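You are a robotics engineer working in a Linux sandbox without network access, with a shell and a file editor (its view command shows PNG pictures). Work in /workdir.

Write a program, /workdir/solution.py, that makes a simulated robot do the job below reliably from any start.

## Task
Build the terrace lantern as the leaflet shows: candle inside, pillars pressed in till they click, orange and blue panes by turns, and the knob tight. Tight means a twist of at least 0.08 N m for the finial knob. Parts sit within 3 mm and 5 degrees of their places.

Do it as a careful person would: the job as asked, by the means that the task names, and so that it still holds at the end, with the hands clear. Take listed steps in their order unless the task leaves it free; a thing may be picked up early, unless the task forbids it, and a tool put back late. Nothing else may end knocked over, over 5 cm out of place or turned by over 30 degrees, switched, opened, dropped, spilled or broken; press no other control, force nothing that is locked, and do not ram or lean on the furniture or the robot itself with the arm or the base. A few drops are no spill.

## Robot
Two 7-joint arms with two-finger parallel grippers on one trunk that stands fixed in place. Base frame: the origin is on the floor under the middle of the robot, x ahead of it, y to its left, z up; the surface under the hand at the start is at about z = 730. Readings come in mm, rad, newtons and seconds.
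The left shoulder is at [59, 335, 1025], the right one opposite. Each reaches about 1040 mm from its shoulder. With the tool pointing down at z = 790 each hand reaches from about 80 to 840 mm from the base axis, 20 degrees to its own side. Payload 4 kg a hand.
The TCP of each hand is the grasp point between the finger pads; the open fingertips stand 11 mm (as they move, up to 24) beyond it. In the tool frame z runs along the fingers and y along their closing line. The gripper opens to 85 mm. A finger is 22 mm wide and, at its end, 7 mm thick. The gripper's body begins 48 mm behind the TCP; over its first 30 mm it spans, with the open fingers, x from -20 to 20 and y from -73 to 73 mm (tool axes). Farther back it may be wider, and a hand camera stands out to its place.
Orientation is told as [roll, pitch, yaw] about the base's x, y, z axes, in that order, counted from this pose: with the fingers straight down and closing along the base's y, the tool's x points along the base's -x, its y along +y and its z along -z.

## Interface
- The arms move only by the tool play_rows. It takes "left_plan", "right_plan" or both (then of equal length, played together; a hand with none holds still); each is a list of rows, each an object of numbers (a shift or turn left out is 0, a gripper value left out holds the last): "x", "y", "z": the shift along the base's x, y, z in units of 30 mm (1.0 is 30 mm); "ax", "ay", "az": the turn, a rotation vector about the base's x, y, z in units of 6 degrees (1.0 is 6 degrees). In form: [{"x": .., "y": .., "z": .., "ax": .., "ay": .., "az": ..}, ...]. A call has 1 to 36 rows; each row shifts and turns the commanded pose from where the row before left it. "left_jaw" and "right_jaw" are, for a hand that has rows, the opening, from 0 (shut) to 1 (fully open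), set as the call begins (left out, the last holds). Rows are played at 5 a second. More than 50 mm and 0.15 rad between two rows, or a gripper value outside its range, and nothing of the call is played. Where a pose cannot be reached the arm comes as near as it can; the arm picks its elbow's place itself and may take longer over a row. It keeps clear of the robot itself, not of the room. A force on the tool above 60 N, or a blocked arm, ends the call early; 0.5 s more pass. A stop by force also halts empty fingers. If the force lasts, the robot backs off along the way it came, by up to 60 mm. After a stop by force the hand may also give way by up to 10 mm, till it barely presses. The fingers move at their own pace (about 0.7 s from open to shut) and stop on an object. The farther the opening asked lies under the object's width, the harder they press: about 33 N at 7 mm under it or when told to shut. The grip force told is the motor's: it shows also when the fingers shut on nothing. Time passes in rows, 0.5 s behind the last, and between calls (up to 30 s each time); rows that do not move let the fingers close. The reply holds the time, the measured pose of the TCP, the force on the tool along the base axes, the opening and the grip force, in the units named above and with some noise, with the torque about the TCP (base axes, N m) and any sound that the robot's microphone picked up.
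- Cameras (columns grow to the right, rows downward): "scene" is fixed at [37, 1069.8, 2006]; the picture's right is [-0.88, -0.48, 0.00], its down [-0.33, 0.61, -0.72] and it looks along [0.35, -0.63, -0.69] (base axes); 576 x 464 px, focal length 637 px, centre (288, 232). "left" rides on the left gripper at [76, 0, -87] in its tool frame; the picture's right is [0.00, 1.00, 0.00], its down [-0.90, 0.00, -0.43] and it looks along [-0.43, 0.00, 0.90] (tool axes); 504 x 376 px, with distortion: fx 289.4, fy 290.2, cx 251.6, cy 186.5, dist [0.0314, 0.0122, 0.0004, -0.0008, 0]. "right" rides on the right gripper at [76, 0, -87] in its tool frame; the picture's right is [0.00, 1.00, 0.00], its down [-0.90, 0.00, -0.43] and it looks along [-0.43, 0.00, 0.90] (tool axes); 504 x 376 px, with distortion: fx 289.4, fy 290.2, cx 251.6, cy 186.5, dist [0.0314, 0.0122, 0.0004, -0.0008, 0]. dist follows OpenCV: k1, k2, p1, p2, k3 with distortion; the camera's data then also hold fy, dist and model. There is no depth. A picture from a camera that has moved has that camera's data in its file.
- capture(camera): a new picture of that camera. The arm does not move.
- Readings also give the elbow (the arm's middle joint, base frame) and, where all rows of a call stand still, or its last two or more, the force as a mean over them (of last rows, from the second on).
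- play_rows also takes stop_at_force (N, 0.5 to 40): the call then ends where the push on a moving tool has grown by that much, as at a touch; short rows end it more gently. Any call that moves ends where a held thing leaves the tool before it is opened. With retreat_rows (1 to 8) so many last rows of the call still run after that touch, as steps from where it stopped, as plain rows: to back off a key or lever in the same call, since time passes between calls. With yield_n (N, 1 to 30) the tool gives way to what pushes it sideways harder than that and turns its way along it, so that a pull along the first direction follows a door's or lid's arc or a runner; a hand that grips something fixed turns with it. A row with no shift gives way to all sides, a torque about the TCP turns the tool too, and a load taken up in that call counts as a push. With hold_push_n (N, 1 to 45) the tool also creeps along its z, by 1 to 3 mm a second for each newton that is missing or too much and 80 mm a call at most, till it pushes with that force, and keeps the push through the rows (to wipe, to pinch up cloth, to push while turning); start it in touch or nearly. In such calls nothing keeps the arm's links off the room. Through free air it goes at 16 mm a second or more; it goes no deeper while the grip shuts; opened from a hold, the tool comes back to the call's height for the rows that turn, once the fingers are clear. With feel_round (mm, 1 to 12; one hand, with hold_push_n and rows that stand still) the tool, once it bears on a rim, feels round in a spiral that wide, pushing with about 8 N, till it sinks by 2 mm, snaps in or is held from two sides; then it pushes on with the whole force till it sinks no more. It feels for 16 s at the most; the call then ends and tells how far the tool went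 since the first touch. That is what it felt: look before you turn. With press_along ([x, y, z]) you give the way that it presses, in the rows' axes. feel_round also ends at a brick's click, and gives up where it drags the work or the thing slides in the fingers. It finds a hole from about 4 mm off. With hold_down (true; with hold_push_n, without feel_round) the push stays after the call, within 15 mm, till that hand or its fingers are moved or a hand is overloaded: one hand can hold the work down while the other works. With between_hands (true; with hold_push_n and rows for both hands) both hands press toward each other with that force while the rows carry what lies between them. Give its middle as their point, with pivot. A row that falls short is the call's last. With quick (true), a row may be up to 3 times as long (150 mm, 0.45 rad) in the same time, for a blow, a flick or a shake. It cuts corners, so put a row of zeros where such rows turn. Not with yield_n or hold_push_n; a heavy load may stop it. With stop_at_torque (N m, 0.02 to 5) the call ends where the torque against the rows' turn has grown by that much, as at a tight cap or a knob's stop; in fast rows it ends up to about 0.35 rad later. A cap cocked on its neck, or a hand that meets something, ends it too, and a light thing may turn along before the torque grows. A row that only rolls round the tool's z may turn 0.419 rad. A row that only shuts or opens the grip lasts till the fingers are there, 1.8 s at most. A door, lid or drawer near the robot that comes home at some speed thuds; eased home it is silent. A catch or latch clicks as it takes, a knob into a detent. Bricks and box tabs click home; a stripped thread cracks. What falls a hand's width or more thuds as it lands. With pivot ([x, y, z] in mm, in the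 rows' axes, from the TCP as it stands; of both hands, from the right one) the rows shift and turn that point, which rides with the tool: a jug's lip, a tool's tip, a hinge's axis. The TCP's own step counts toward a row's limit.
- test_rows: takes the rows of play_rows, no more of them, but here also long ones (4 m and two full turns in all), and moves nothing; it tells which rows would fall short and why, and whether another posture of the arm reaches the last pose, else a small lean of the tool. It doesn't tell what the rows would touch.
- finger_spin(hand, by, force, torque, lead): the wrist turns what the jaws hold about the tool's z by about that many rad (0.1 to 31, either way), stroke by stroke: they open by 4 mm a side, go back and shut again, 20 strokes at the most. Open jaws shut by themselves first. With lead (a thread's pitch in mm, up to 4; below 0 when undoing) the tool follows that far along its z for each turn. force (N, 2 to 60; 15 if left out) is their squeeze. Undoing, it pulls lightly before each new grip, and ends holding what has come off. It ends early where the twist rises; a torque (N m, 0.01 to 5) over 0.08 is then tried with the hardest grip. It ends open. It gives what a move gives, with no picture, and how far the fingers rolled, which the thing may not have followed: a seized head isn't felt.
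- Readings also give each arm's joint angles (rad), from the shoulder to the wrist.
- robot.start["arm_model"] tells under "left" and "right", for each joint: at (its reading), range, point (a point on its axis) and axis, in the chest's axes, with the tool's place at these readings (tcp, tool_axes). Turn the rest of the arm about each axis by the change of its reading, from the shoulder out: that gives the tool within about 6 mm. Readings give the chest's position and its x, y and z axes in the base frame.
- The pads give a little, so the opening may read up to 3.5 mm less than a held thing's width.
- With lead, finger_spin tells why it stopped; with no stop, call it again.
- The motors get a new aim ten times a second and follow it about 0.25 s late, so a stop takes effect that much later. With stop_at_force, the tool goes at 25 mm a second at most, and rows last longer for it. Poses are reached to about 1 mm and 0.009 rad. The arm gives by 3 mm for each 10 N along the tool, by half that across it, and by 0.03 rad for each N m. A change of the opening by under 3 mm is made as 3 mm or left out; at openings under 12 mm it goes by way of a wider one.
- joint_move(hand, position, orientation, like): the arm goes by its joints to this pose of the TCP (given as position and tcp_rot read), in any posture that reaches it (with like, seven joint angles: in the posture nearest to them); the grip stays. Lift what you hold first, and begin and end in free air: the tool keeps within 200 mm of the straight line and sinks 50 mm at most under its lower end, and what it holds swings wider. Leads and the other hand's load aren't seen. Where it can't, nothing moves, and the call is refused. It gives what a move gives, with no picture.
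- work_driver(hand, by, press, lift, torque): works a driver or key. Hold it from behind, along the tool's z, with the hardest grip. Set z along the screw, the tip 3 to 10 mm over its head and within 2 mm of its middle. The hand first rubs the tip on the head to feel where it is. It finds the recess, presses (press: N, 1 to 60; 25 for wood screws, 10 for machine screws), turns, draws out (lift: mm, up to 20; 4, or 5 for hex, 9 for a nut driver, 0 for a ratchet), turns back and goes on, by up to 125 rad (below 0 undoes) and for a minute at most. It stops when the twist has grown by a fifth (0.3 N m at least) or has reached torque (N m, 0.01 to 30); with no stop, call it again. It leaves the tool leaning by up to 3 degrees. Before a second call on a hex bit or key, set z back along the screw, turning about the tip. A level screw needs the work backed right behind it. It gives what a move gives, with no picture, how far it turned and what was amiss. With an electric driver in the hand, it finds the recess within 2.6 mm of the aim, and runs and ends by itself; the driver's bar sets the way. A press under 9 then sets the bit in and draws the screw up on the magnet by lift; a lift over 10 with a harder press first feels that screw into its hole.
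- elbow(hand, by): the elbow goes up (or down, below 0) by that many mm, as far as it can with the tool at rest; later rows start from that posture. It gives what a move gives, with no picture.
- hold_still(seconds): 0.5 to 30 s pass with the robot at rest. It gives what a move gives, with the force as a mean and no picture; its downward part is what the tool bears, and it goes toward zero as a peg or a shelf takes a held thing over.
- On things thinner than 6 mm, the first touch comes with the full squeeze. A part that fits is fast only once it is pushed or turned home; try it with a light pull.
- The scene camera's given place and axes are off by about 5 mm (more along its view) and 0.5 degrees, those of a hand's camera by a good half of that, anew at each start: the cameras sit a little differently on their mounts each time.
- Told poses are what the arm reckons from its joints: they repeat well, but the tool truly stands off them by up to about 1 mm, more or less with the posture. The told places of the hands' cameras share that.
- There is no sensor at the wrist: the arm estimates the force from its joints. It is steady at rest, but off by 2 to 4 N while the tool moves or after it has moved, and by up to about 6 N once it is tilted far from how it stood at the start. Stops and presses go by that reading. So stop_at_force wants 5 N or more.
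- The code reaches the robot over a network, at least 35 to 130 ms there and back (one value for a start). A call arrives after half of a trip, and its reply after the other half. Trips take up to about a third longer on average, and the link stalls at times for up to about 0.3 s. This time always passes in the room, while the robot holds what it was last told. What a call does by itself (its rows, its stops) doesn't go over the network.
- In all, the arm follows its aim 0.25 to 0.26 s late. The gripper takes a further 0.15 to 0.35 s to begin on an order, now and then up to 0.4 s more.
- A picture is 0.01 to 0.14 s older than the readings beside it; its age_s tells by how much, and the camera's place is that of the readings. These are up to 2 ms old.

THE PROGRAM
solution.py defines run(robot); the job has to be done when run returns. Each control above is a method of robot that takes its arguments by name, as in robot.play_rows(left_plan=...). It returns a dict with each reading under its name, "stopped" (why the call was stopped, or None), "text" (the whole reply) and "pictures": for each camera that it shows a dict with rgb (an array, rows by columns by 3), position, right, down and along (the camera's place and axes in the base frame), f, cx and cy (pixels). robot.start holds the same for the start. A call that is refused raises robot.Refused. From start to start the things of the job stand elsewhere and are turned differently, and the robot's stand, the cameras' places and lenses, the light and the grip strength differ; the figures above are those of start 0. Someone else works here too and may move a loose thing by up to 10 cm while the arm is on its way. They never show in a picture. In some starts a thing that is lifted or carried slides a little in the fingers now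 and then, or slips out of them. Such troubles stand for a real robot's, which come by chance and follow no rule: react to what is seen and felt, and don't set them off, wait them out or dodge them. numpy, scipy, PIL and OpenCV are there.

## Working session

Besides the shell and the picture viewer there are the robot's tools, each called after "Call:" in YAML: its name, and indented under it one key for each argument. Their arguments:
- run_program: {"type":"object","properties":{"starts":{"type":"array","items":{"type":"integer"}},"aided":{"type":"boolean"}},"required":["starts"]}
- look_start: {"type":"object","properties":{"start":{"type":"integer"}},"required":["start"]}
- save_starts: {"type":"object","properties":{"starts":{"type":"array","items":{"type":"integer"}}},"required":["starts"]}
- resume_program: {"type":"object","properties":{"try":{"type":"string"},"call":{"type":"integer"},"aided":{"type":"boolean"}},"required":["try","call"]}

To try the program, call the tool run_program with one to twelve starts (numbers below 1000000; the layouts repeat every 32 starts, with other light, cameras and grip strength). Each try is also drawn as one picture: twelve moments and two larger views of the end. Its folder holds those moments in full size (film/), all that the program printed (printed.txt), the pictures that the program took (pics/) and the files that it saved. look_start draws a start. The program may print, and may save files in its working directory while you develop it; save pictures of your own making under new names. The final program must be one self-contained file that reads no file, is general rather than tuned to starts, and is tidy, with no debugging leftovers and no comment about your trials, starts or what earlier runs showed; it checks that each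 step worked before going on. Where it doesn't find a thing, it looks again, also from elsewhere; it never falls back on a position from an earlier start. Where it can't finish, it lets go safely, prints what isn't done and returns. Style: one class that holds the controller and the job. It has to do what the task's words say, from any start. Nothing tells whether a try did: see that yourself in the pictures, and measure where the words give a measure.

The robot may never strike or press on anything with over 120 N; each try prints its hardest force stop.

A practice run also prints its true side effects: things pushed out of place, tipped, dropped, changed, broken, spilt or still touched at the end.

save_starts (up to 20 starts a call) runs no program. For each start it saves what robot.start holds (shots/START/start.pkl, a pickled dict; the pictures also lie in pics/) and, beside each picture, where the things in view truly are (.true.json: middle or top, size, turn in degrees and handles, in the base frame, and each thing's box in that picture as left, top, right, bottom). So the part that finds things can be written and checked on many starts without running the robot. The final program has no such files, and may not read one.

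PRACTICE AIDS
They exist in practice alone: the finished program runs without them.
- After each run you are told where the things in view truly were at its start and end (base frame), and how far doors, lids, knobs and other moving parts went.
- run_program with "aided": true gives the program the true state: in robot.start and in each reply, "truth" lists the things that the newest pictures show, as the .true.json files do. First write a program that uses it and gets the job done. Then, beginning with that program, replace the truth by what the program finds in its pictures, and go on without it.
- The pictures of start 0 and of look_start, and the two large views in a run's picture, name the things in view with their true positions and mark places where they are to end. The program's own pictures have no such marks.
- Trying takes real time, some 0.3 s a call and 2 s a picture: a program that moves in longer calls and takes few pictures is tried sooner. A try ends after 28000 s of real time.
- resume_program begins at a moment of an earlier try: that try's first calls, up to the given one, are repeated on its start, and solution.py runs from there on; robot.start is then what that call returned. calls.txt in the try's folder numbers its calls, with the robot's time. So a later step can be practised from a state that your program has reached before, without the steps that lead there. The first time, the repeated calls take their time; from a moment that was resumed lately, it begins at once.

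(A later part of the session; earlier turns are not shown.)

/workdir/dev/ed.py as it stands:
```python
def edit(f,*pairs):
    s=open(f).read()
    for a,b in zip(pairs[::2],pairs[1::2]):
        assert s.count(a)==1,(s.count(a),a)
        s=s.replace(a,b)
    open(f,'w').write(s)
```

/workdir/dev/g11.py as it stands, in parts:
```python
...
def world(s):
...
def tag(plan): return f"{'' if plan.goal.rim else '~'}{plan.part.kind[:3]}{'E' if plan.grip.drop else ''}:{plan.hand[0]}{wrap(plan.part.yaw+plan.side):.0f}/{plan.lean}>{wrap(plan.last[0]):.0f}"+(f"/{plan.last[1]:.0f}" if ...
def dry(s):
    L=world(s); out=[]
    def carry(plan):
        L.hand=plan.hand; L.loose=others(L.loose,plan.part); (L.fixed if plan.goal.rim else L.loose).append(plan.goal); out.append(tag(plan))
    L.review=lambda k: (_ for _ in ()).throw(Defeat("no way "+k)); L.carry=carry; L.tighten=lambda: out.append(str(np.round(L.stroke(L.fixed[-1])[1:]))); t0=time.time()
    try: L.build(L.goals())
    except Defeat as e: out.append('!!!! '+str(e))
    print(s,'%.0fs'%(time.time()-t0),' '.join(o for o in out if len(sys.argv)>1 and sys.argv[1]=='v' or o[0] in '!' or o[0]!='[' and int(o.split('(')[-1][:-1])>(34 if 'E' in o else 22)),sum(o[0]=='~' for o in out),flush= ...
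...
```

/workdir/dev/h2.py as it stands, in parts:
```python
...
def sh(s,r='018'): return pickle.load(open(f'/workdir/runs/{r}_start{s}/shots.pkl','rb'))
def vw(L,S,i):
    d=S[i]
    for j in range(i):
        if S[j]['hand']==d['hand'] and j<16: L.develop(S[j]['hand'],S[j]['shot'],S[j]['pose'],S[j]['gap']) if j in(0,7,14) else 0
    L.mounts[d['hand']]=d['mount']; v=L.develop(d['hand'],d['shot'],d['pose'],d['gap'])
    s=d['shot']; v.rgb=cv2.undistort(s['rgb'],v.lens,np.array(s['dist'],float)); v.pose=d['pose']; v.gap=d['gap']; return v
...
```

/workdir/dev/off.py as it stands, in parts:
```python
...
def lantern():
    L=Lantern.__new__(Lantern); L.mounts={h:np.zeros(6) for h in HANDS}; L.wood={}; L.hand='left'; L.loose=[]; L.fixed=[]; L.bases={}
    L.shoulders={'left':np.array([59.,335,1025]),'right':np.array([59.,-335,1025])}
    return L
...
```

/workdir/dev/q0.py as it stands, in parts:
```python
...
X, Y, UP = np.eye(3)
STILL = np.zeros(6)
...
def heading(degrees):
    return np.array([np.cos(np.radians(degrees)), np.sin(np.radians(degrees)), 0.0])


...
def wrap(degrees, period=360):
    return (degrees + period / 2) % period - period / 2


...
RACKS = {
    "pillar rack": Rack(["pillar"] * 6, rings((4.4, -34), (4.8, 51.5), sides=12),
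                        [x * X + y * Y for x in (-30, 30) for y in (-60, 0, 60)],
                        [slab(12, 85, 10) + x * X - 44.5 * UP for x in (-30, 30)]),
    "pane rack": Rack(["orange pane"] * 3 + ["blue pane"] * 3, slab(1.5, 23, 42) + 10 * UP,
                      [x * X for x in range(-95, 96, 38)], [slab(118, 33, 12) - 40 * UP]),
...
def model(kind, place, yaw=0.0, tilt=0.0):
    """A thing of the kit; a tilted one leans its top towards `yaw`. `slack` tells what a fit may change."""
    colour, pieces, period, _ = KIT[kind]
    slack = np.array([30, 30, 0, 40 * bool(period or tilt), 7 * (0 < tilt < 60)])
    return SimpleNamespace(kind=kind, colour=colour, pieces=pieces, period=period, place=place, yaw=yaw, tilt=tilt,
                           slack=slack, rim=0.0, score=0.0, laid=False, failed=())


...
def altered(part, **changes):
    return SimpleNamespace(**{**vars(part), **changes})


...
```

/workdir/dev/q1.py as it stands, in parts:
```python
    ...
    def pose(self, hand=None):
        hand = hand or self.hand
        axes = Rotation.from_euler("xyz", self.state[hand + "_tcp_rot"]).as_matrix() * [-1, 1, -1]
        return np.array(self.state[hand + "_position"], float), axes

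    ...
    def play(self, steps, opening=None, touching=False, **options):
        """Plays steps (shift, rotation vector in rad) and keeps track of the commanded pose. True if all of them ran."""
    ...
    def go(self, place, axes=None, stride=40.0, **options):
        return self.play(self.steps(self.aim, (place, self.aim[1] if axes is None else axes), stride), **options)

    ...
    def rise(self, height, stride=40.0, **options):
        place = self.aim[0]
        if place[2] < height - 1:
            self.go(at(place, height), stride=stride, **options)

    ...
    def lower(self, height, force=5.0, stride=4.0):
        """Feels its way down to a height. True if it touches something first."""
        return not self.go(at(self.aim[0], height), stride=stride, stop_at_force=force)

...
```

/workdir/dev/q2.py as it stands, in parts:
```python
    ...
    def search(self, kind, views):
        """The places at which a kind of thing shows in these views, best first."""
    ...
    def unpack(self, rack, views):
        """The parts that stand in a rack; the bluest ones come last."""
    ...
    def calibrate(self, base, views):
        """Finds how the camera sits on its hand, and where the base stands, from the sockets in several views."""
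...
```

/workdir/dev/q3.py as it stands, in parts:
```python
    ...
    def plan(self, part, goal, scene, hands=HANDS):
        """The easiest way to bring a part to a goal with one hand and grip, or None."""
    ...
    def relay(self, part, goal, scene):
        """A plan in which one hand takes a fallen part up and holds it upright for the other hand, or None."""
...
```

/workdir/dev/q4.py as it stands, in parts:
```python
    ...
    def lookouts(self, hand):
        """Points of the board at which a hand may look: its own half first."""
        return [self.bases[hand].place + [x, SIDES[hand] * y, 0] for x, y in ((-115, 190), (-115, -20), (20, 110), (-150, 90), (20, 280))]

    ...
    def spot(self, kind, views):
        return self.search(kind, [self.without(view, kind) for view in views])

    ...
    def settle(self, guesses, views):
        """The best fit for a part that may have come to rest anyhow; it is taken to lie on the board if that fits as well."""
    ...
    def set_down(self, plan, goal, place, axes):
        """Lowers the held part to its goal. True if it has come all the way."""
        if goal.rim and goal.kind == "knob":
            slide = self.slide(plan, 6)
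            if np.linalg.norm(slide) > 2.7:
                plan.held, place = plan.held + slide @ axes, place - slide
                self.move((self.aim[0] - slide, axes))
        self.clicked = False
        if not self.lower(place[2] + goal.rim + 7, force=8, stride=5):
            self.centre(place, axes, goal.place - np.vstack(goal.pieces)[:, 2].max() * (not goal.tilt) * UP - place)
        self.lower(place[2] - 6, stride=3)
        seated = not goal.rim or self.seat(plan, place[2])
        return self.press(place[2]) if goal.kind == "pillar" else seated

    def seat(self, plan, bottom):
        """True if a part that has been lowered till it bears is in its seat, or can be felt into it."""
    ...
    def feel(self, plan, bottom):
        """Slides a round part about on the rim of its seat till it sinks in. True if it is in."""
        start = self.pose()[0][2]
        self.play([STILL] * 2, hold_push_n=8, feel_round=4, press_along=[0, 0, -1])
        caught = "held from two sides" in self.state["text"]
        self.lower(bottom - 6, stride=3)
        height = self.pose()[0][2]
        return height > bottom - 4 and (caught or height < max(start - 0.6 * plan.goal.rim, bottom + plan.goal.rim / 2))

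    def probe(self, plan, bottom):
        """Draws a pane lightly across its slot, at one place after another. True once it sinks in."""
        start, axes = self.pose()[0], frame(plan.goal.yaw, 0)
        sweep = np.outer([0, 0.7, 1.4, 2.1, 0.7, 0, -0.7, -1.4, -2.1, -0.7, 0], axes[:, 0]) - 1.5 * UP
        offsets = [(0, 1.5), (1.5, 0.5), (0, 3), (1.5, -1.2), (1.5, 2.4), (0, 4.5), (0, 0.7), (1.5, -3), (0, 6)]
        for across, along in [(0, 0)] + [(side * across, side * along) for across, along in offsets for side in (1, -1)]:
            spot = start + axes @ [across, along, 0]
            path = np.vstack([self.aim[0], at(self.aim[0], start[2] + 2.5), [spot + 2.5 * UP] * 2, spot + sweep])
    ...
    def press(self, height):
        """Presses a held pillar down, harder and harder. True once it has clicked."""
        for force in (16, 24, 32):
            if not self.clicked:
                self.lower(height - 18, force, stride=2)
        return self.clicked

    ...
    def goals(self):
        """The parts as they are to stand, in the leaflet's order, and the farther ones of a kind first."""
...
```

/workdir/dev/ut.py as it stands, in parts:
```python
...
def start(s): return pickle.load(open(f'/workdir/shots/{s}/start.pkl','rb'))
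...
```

View /workdir/v/a.png

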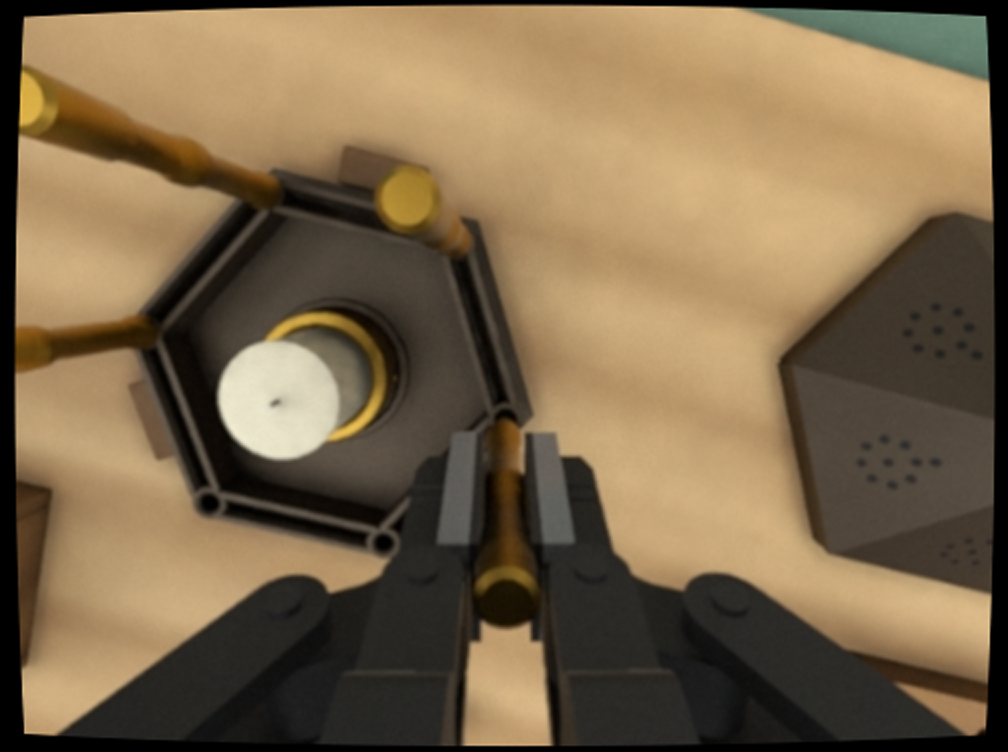

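```bash
cd /workdir/dev; mkdir -p old/v035; cp q?.py old/v035/; cat > e1.py <<'E'
from ed import edit
edit('q4.py', '''        start = self.pose()[0][2]
        self.play([STILL] * 2, hold_push_n=8, feel_round=4, press_along=[0, 0, -1])
        caught = "held from two sides" in self.state["text"]
        self.lower(bottom - 6, stride=3)
        height = self.pose()[0][2]
        return height > bottom - 4 and (caught or height < max(start - 0.6 * plan.goal.rim, bottom + plan.goal.rim / 2))
''', '''        start = self.pose()[0]
        level = max(start[2] - 0.6 * plan.goal.rim, bottom + plan.goal.rim / 2)
        for shift in (2.5, -2.5, 0):
            self.play([STILL] * 2, hold_push_n=8, feel_round=4, press_along=[0, 0, -1])
            caught = "held from two sides" in self.state["text"]
            self.lower(bottom - 6, stride=3)
            if not caught and self.pose()[0][2] > level:
                self.rise(start[2] + 3, stride=4)
                self.go(start + shift * heading(plan.last[0]) + 3 * UP, stride=4)
                self.lower(bottom - 6, stride=3)
            if caught or self.pose()[0][2] < level:
                return self.pose()[0][2] > bottom - 4
        return False
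''', '''        seated = not goal.rim or self.seat(plan, place[2])
        return self.press(place[2]) if goal.kind == "pillar" else seated
''', '''        entered = not goal.rim or self.seat(plan, place[2])
        if goal.kind == "pillar" and (entered or self.pose()[0][2] < place[2]):
            return self.press(place[2])
        return entered
''')
E
python e1.py; awk 'length>120 {print FILENAME":"FNR": "length": "$0}' q?.py; python -m pyflakes --version 2>&1; python -c "import black" 2>&1; python -c "import pycodestyle" 2>&1
```

```text
q0.py:23: 124: THREAD, TWIST = 7 * 360, 0.35           # how far the knob turns on its stud at the most; the twist (N m) that ends a stroke
q0.py:103: 126:     "knob": ("brass", [rings((6, -6), (10.9, -2.2), (10.9, 7.5), (2, 15.3)), rings((6.2, -15.8), (6.2, -6))], 0, [(757, 90)]),
q0.py:112: 123: PANE_GRIPS = [Grip(3, 22, 39, 10, 28, (90, 270), shown=PANE_TOP, play=1.5), Grip(46, 60, 50.5, 5.5, 25, (0, 180), drop=12)]
q1.py:18: 121:         """Plays steps (shift, rotation vector in rad) and keeps track of the commanded pose. True if all of them ran."""
q1.py:87: 130:             self.state = self.robot.joint_move(hand=self.hand, position=place.tolist(), orientation=angles.tolist(), like=POSTURE)
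q2.py:9: 127:         finger += [(0, side + 8, tip - 32, 13), (0, side + 12, tip - 46, 16), (0, 40 + opening / 7, -60, 22), (0, 18, -72, 26)]
q2.py:20: 122:         return self.develop(self.hand, self.robot.capture(camera=self.hand)["pictures"][self.hand], self.pose(), self.gap)
q2.py:45: 134:             "blue": np.maximum(ramp(cool, 0.3, 0.6), 0.7 * ramp(cool, 0.08, 0.25) * ramp(warm, -0.36, -0.26) * ramp(light, -1, -0.8)),
q2.py:53: 123:         view = SimpleNamespace(hand=hand, lens=lens, axes=left @ right, place=np.array(shot["position"], float), maps=maps)
q2.py:154: 126:                     hull = cv2.convexHull(np.round(self.project(self.projection(view), placed(part, piece))).astype(np.int32))
q2.py:163: 125:         probes = np.vstack([piece.mean(0) + share * (piece - piece.mean(0))[np.linspace(0, len(piece) - 1, count, dtype=int)]
q2.py:172: 122:                 for point, (layer, matrix) in product(placed(model(kind, at(corner, height), yaw, tilt), probes), layers):
q2.py:174: 123:                     total += cv2.warpPerspective(layer, matrix @ grid, size, flags=cv2.INTER_LINEAR | cv2.WARP_INVERSE_MAP)
q2.py:176: 121:                 covers.append(cv2.GaussianBlur(cover, (0, 0), 0.8) - cv2.GaussianBlur(cover, (0, 0), 0.7 * width / cell))
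q2.py:181: 128:                 for yaw in yaws[best_yaw[row, column]] + np.array([0, 180] if tilt == 90 else [0, 30] if period == 60 else [0]):
q2.py:184: 126:                         found.append(self.fit(self.fit(guess, views, (30, 30, 20, 20, 12)) if period == 60 else guess, views))
q2.py:200: 122:                                    self.project(self.projection(view), placed(rack, seat + top))).sum() for view in views)
q2.py:220: 121:                 tries = best + stride * np.mgrid[-count:count + 1, -count:count + 1].reshape(2, -1, 1).transpose(1, 2, 0)
q2.py:221: 121:                 contrast = self.sample(light, tries + ring).mean(1) - self.sample(light, tries + np.vstack(hole)).mean(1)
q3.py:74: 121:                 if not (-105 < last_lean < 136 if fallen(part) else -16 < last_lean < steepest or -46 < last_lean < -34):
q3.py:82: 132:                 for last_yaw in goal.yaw + side - skew + np.arange(0, 360, 360 if goal.tilt or fallen(part) else goal.period or 15):
q3.py:94: 125:         """A plan that brings a part straight to its seat, or None. A propped part cannot be gripped well enough for that."""
q3.py:98: 122:         """A plan that lays a part on a free place of the board from which it can then be brought to its goal, or None."""
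q3.py:123: 136:             offered = altered(model(part.kind, place, -SIDES[giver] * yaw), pieces=PILLAR_TOP if part.kind == "pillar" else part.pieces)
q3.py:130: 124:                 plan.onward = self.plan(offered, goal, scene + [altered(offered, place=tcp, yaw=0, pieces=pieces)], [taker])
q3.py:159: 123:         for half, lean, hand in product((60, 45, 30), range(15, 41, 5), sorted(HANDS, key=lambda hand: hand != self.hand)):
q3.py:161: 129:             if np.linalg.norm(self.arm(hand, knob.place + 45 * UP, tool(middle + half, lean))) < REACH - 5 and lean <= 85 - half:
q4.py:32: 138:         return [self.bases[hand].place + [x, SIDES[hand] * y, 0] for x, y in ((-115, 190), (-115, -20), (20, 110), (-150, 90), (20, 280))]
q4.py:38: 131:         points += [(hand, point) for share in (slice(0, 2), slice(2, 5)) for hand in hands for point in self.lookouts(hand)[share]]
q4.py:82: 126:         """The best fit for a part that may have come to rest anyhow; it is taken to lie on the board if that fits as well."""
q4.py:87: 137:             free = self.fit(altered(end, slack=np.maximum(end.slack, [0, 0, 20, 0, 15 * bool(end.tilt)])), views, (20, 12, 8, 5, 3, 2.5))
q4.py:91: 124:             wicks = [placed(part, np.array([(0, y, z * end) for y in (-1, 0, 1) for z in (27, 28, 29)])) for end in (1, -1)]
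q4.py:92: 136:             top, foot = (np.ptp(self.sample(views[-1].maps["light"], self.project(self.projection(views[-1]), wick))) for wick in wicks)
q4.py:123: 124:         return apart(seen.place, part.place) < 8 and abs(wrap(seen.yaw - part.yaw)) < 15 and abs(seen.tilt - part.tilt) < 12
q4.py:290: 121:         for across, along in [(0, 0)] + [(side * across, side * along) for across, along in offsets for side in (1, -1)]:
q4.py:300: 124:         """Sets the foot of a pane that hangs by its edges into its slot, by sight across the slot and by touch along it."""
q4.py:324: 126:         foot, wall = (self.sample(view.maps["bright"], self.project(self.projection(view), at(goal.place, z) + strip)).mean(1)
q4.py:427: 122:         """Turns the knob by one stroke and comes back. Returns how far the hand got, and the twist that the knob bore."""
q4.py:450: 123:             goals += [seated(kind, base.place + APOTHEM * heading(base.yaw + angle), base.yaw + angle) for angle in angles]
python3.13: No module named pyflakes
Traceback (most recent call last):
  File "<string>", line 1, in <module>
    import black
ModuleNotFoundError: No module named 'black'
Traceback (most recent call last):
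  File "<string>", line 1, in <module>
    import pycodestyle
ModuleNotFoundError: No module named 'pycodestyle'
```

```bash
cd /workdir/dev; cat off.py; cat g11.py; cat ed.py; cat mkd.sh
```

```text
from dat import *
import time
ns={}
exec(''.join(open('/workdir/dev/'+f).read() for f in ('q0.py','q1.py','q2.py','q3.py','q4.py') if glob.glob('/workdir/dev/'+f)),ns)
globals().update({k:v for k,v in ns.items() if not k.startswith('__')})
def lantern():
    L=Lantern.__new__(Lantern); L.mounts={h:np.zeros(6) for h in HANDS}; L.wood={}; L.hand='left'; L.loose=[]; L.fixed=[]; L.bases={}
    L.shoulders={'left':np.array([59.,335,1025]),'right':np.array([59.,-335,1025])}
    return L
def views(L,d,names=None):
    V={}
    for n,p in d['pics'].items():
        if names and n not in names: continue
        v=L.develop(p['hand'],p,(np.array(p['read'][p['hand']+'_position']),Rot.from_euler('xyz',p['read'][p['hand']+'_tcp_rot']).as_matrix()@R0),p['read'][p['hand']+'_finger_gap']); v.rgb=cv2.undistort(p['rgb'],v.lens,np.array(p['dist'],float)); v.name=n; V[n]=v
    return V
def draw(L,v,parts,sc=1,crop=None,img=None):
    im=v.rgb.copy() if img is None else cv2.cvtColor((255*np.clip(v.maps[img],0,1)).astype(np.uint8),cv2.COLOR_GRAY2RGB)
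    im[v.free<0.5]=(im[v.free<0.5]*0.6+np.array([0,0,60])).astype(np.uint8)
    M=L.projection(v); o=np.zeros(2)
    if crop:
        c=L.project(M,parts[0].place); o=np.round(c-crop).astype(int); im=cv2.getRectSubPix(im,(2*crop+1,2*crop+1),tuple(map(float,o+crop)))
    im=cv2.resize(im,None,fx=sc,fy=sc,interpolation=cv2.INTER_CUBIC)
    for p in parts:
        pts,_=L.outline(M,[placed(p,q) for q in p.pieces],2.5)
        for u in ((L.project(M,pts)-o+0.5)*sc-0.5): cv2.circle(im,tuple(np.round(u).astype(int)),0 if sc<2 else 1,(0,255,0),-1)
    return np.ascontiguousarray(im[::-1,::-1])

def calib(s,d):
    L=lantern(); L.bases={}
    for h in HANDS:
        vs=list(views(L,d,[h+'_survey']+[h+'_cal%d'%i for i in range(6)]).values())[1:]
        L.hand=h; L.bases[h]=L.calibrate(L.fit(model('base',d['origin']+[694,-10,755]),vs[:1]),vs)
    return L
from off import *
import sys
def world(s):
    o=origin(s); L=lantern(); T=truth(s)
    b=model('base',o+[694,-10,755]); L.bases={'left':b,'right':b}; L.fixed=[b]
    for k,c,y in (('pillar rack',[594,-205,799.5],0),('pane rack',[589,185,797],90)):
        r=model(k,o+c,y); L.fixed.append(altered(r,pieces=RACKS[k].wood))
        for i,seat in enumerate(RACKS[k].seats): L.loose.append(altered(model('pillar' if 'pil' in k else ('blue pane' if i in (0,2,3) else 'orange pane'),placed(r,seat),y),pieces=[RACKS[k].shown]))
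    rng=np.random.default_rng(s)
    for k,dflt in (('roof',[734,-225]),('cup',[699,190]),('candle',[699,265]),('cowl',[699,115]),('knob',[570,-75])):
        t=[t for t in T if (t['name']==k if k=='candle' else k in t['name'])]; h,tl=KIT[k][3][0]
        if not t: p=model(k,at(o[:2]+dflt,h),rng.uniform(0,360) if k in('knob','roof') else 0,tl)
        else:
            t=t[0]; tilted=10<t['tilt']<80; h,tl=KIT[k][3][int(tilted)]
            p=model(k,at(t['centre'],h),180 if tilted else rng.uniform(0,360) if k=='knob' else t['yaw'] if k=='roof' else 0,t['tilt'] if tilted else tl)
        L.loose.append(p)
    return L
def tag(plan): return f"{'' if plan.goal.rim else '~'}{plan.part.kind[:3]}{'E' if plan.grip.drop else ''}:{plan.hand[0]}{wrap(plan.part.yaw+plan.side):.0f}/{plan.lean}>{wrap(plan.last[0]):.0f}"+(f"/{plan.last[1]:.0f}" if plan.last[1]!=plan.lean else '')+f"({plan.cost:.0f})"
def dry(s):
    L=world(s); out=[]
    def carry(plan):
        L.hand=plan.hand; L.loose=others(L.loose,plan.part); (L.fixed if plan.goal.rim else L.loose).append(plan.goal); out.append(tag(plan))
    L.review=lambda k: (_ for _ in ()).throw(Defeat("no way "+k)); L.carry=carry; L.tighten=lambda: out.append(str(np.round(L.stroke(L.fixed[-1])[1:]))); t0=time.time()
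    try: L.build(L.goals())
    except Defeat as e: out.append('!!!! '+str(e))
    print(s,'%.0fs'%(time.time()-t0),' '.join(o for o in out if len(sys.argv)>1 and sys.argv[1]=='v' or o[0] in '!' or o[0]!='[' and int(o.split('(')[-1][:-1])>(34 if 'E' in o else 22)),sum(o[0]=='~' for o in out),flush=True)
if __name__=='__main__':
    for s in (map(int,sys.argv[2:]) if len(sys.argv)>1 else range(32)): dry(s)
def edit(f,*pairs):
    s=open(f).read()
    for a,b in zip(pairs[::2],pairs[1::2]):
        assert s.count(a)==1,(s.count(a),a)
        s=s.replace(a,b)
    open(f,'w').write(s)
#!/bin/bash
cd /workdir/dev; cat q0.py q1.py q2.py q3.py q4.py log.py > ../solution.py; [ -n "$1" ] && sed -i 's/INHAND=False/INHAND=True/' ../solution.py; python -m py_compile ../solution.py
```

```bash
cd /workdir/dev; cat > reg.py <<'E'
import sys; sys.argv=['x','v']
from h2 import *
from g11 import world,dry,tag
import re,io,contextlib
def P(p): return '%s %s %.2f %.2f %.3f'%(p.kind,p.place.round(2),p.yaw,p.tilt,p.score)
for s in (0,5,11,22,27):
    b=io.StringIO()
    with contextlib.redirect_stdout(b): dry(s)
    print(re.sub(r' \d+s ',' ',b.getvalue()),end='')
L=world(3)
for k,pl,y in (('pillar',[600,-20,750],40),('orange pane',[600,0,746.5],200),('candle',[600,30,760],100)):
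    p=model(k,np.array(pl,float),y,90); g=[g for g in L.goals() if g.kind==k][0]; r=L.relay(p,g,L.loose+L.fixed+[p]); print(r and (tag(r),tag(r.onward)))
for st in (283,281):
    S=sh(st,'035'); L=lantern(); V=[vw(L,S,i) for i in range(16)]
    base=L.search('base',V[:1])[0]; print(P(base)); L.bases={'left':base,'right':base}; print(L.lookouts('right'))
    L.hand='left'; m=L.mounts['left'].copy(); L.mounts['left']=np.zeros(6); print(P(L.calibrate(altered(base,yaw=wrap(base.yaw,60)),V[1:7])),L.mounts['left'].round(3)); L.mounts['left']=m
    W=[V[7],V[14],V[15]]
    for k in RACKS:
        r=L.search(k,W)[0]; print(P(r)); u=L.unpack(r,W); print([P(x) for x in u]); L.loose+=u
    for k in ('roof','cup','candle','cowl','knob'):
        f=L.spot(k,W); print([P(x) for x in f[:3]]); L.loose+=f[:1]
        if f: print(P(L.settle(f[:2],W)))
    print(P(L.settle([model('candle',np.array([600,0,760.]),30,90)],W)))
    if st==283:
        L.loose=[]; W=[vw(L,S,26),vw(L,S,27)]; f=L.spot('pillar',W[:1]); print(P(L.settle(f[:2],W)))
E
time python reg.py > reg0.txt; cut -c1-200 reg0.txt | head -50
```

```text
0 cup:l-45/20>-30(2) can:l-15/20>-30(1) pil:l-45/20>-30(1) pil:l-45/25>-45(4) pil:l-45/20>-30(1) pil:l-30/20>-30(1) pil:l-45/25>-30(3) pil:r30/20>30(6) ora:r0/45>90(39) ora:l0/20>30(16) ora:l0/20>-30(
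5 ~cup:l0/30>-30/-10(11) cup:l-30/16>-30(2) can:l0/20>-15(1) pil:l-30/20>-30(1) pil:l-45/20>-30(1) pil:l-45/20>-30(1) pil:l-30/20>-30(1) pil:l-30/20>-30(1) pil:l-45/25>-45(4) ora:l0/40>-90(30) ora:l0/
11 cup:l-45/20>-30(2) can:l-15/20>-30(1) ~cow:l-30/30>0(15) pil:l-45/20>-30(1) pil:l-45/25>-45(4) pil:l-45/20>-30(1) pil:l-30/20>-30(1) pil:l-45/25>-30(3) pil:r30/20>30(6) ora:r0/45>90(39) ora:l0/20>3
22 cup:l-45/20>-30(2) can:l-15/20>-30(1) pil:l-45/20>-30(1) pil:l-45/25>-45(4) pil:l-45/20>-30(1) pil:l-30/20>-30(1) pil:l-45/25>-30(3) pil:r30/20>30(6) ora:r0/45>90(39) ora:l0/20>30(16) ora:l0/20>-30
27 ~cup:l0/35>15/1(7) cup:l-120/20>-30(8) can:l-15/20>-30(1) pil:l-45/25>-30(3) pil:r15/20>15(5) pil:r30/20>30(1) pil:r15/20>15(1) pil:r30/20>30(2) pil:r45/20>30(3) ora:r0/40>90(31) ora:r0/25>30(11) o
None
None
None
base [693.87 -59.13 755.  ] 0.20 0.00 0.920
[array([ 578.8709741 , -249.13134939,  755.        ]), array([578.8709741 , -39.13134939, 755.        ]), array([ 713.8709741 , -169.13134939,  755.        ]), array([ 543.8709741 , -149.13134939,  75
base [693.19 -59.4  755.  ] -0.05 0.00 0.920 [-2.540e-01 -2.037e+00 -3.942e+00 -4.000e-03  2.000e-03 -1.000e-03]
pillar rack [ 594.3  -254.78  799.5 ] 0.49 0.00 0.928
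['pillar [ 624.6  -254.61  799.5 ] 0.49 0.00 0.957', 'pillar [ 624.88 -314.72  799.5 ] 0.49 0.00 0.952', 'pillar [ 623.5  -195.21  799.5 ] 0.49 0.00 0.893', 'pillar [ 564.65 -314.55  799.5 ] 0.49 0.00
pane rack [589.21 135.44 797.  ] 90.01 0.00 0.766
['orange pane [589.22 191.51 797.  ] 92.06 0.00 0.529', 'orange pane [588.53 228.89 797.  ] 91.64 0.00 0.546', 'orange pane [589.03  77.96 797.  ] 88.17 0.00 0.595', 'blue pane [589.13  40.72 797.  ] 
['roof [ 736.15 -275.65  786.  ] 0.10 0.00 0.968', 'roof [ 736.15 -275.65  786.  ] 60.10 0.00 0.968', 'roof [695.   -59.95 786.  ] 60.12 0.00 0.831']
roof [ 736.15 -275.65  786.  ] 0.10 0.00 0.968
['cup [507.04 180.91 751.  ] 174.95 41.14 0.739', 'cup [507.15 180.89 751.  ] 173.30 41.78 0.726', 'cup [507.2  180.87 751.  ] 172.75 42.08 0.700']
cup [505.47 183.34 741.26] 178.89 39.15 0.879
['candle [698.18 215.79 770.  ] 0.00 0.00 0.905', 'candle [698.19 215.8  770.  ] 0.00 0.00 0.905']
candle [698.19 215.8  770.  ] 0.00 0.00 0.905
['cowl [529.76 -64.27 749.5 ] 0.00 0.00 1.000', 'cowl [529.75 -64.27 749.5 ] 0.00 0.00 1.000', 'cowl [529.75 -64.27 749.5 ] 0.00 0.00 1.000']
cowl [529.76 -64.27 749.5 ] 0.00 0.00 1.000
['knob [ 529.96 -168.49  757.  ] 240.83 90.00 0.965', 'knob [ 529.85 -168.1   757.  ] 246.94 90.00 0.843']
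knob [ 529.96 -168.49  757.  ] 240.86 90.00 0.965
candle [594.7    1.71 760.  ] 178.98 90.00 0.163
pillar [ 584.8  -185.82  770.11] 9.82 97.88 0.867
base [ 783.06 -192.7   755.  ] -18.09 0.00 0.943
[array([ 668.05857798, -382.70433175,  755.        ]), array([ 668.05857798, -172.70433175,  755.        ]), array([ 803.05857798, -302.70433175,  755.        ]), array([ 633.05857798, -282.70433175, 
base [ 783.77 -193.92  755.  ] -25.55 0.00 0.943 [ 8.970e-01  9.960e-01 -8.236e+00 -8.000e-03 -1.900e-02 -1.200e-02]
pillar rack [ 644.9  -154.25  799.5 ] 0.22 0.00 0.912
['pillar [ 675.01 -154.05  799.5 ] 0.22 0.00 0.966', 'pillar [ 674.97 -213.59  799.5 ] 0.22 0.00 0.911', 'pillar [674.42 -94.43 799.5 ] 0.22 0.00 0.858', 'pillar [614.76 -94.21 799.5 ] 0.22 0.00 0.874
pane rack [639.96 234.62 797.  ] 90.07 0.00 0.739
['orange pane [639.57 328.27 797.  ] 90.73 0.00 0.709', 'orange pane [639.89 290.46 797.  ] 91.34 0.00 0.655', 'orange pane [640.05 177.27 797.  ] 89.72 0.00 0.693', 'blue pane [640.03 215.73 797.  ] 
['roof [ 784.83 -190.66  786.  ] -17.67 0.00 0.895', 'roof [ 784.83 -190.66  786.  ] 42.33 0.00 0.895', 'roof [745.31  40.1  786.  ] 59.96 0.00 0.881']
roof [ 784.83 -190.66  786.  ] -17.67 0.00 0.895
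['cup [749.94 240.33 756.  ] 0.00 0.00 1.000', 'cup [749.94 240.33 756.  ] 0.00 0.00 1.000', 'cup [749.94 240.34 756.  ] 0.00 0.00 1.000']
cup [749.94 240.33 756.  ] 0.00 0.00 1.000
['candle [749.85 315.32 770.  ] 0.00 0.00 0.749', 'candle [749.85 315.31 770.  ] 0.00 0.00 0.749']
candle [749.85 315.32 770.  ] 0.00 0.00 0.749
['cowl [749.48 165.29 749.5 ] 0.00 0.00 1.000', 'cowl [749.48 165.29 749.5 ] 0.00 0.00 1.000', 'cowl [749.48 165.29 749.5 ] 0.00 0.00 1.000']
cowl [749.48 165.29 749.5 ] 0.00 0.00 1.000
['knob [577.03  16.22 757.  ] 236.32 90.00 1.000', 'knob [577.03  16.16 757.  ] 238.31 90.00 0.983', 'knob [577.04  16.21 757.  ] 237.36 90.00 0.983']
knob [577.03  16.23 757.  ] 236.30 90.00 1.000
candle [596.75 -15.78 760.  ] 182.49 90.00 0.204
real	1m31.093s
user	1m29.400s
sys	0m0.962s
```

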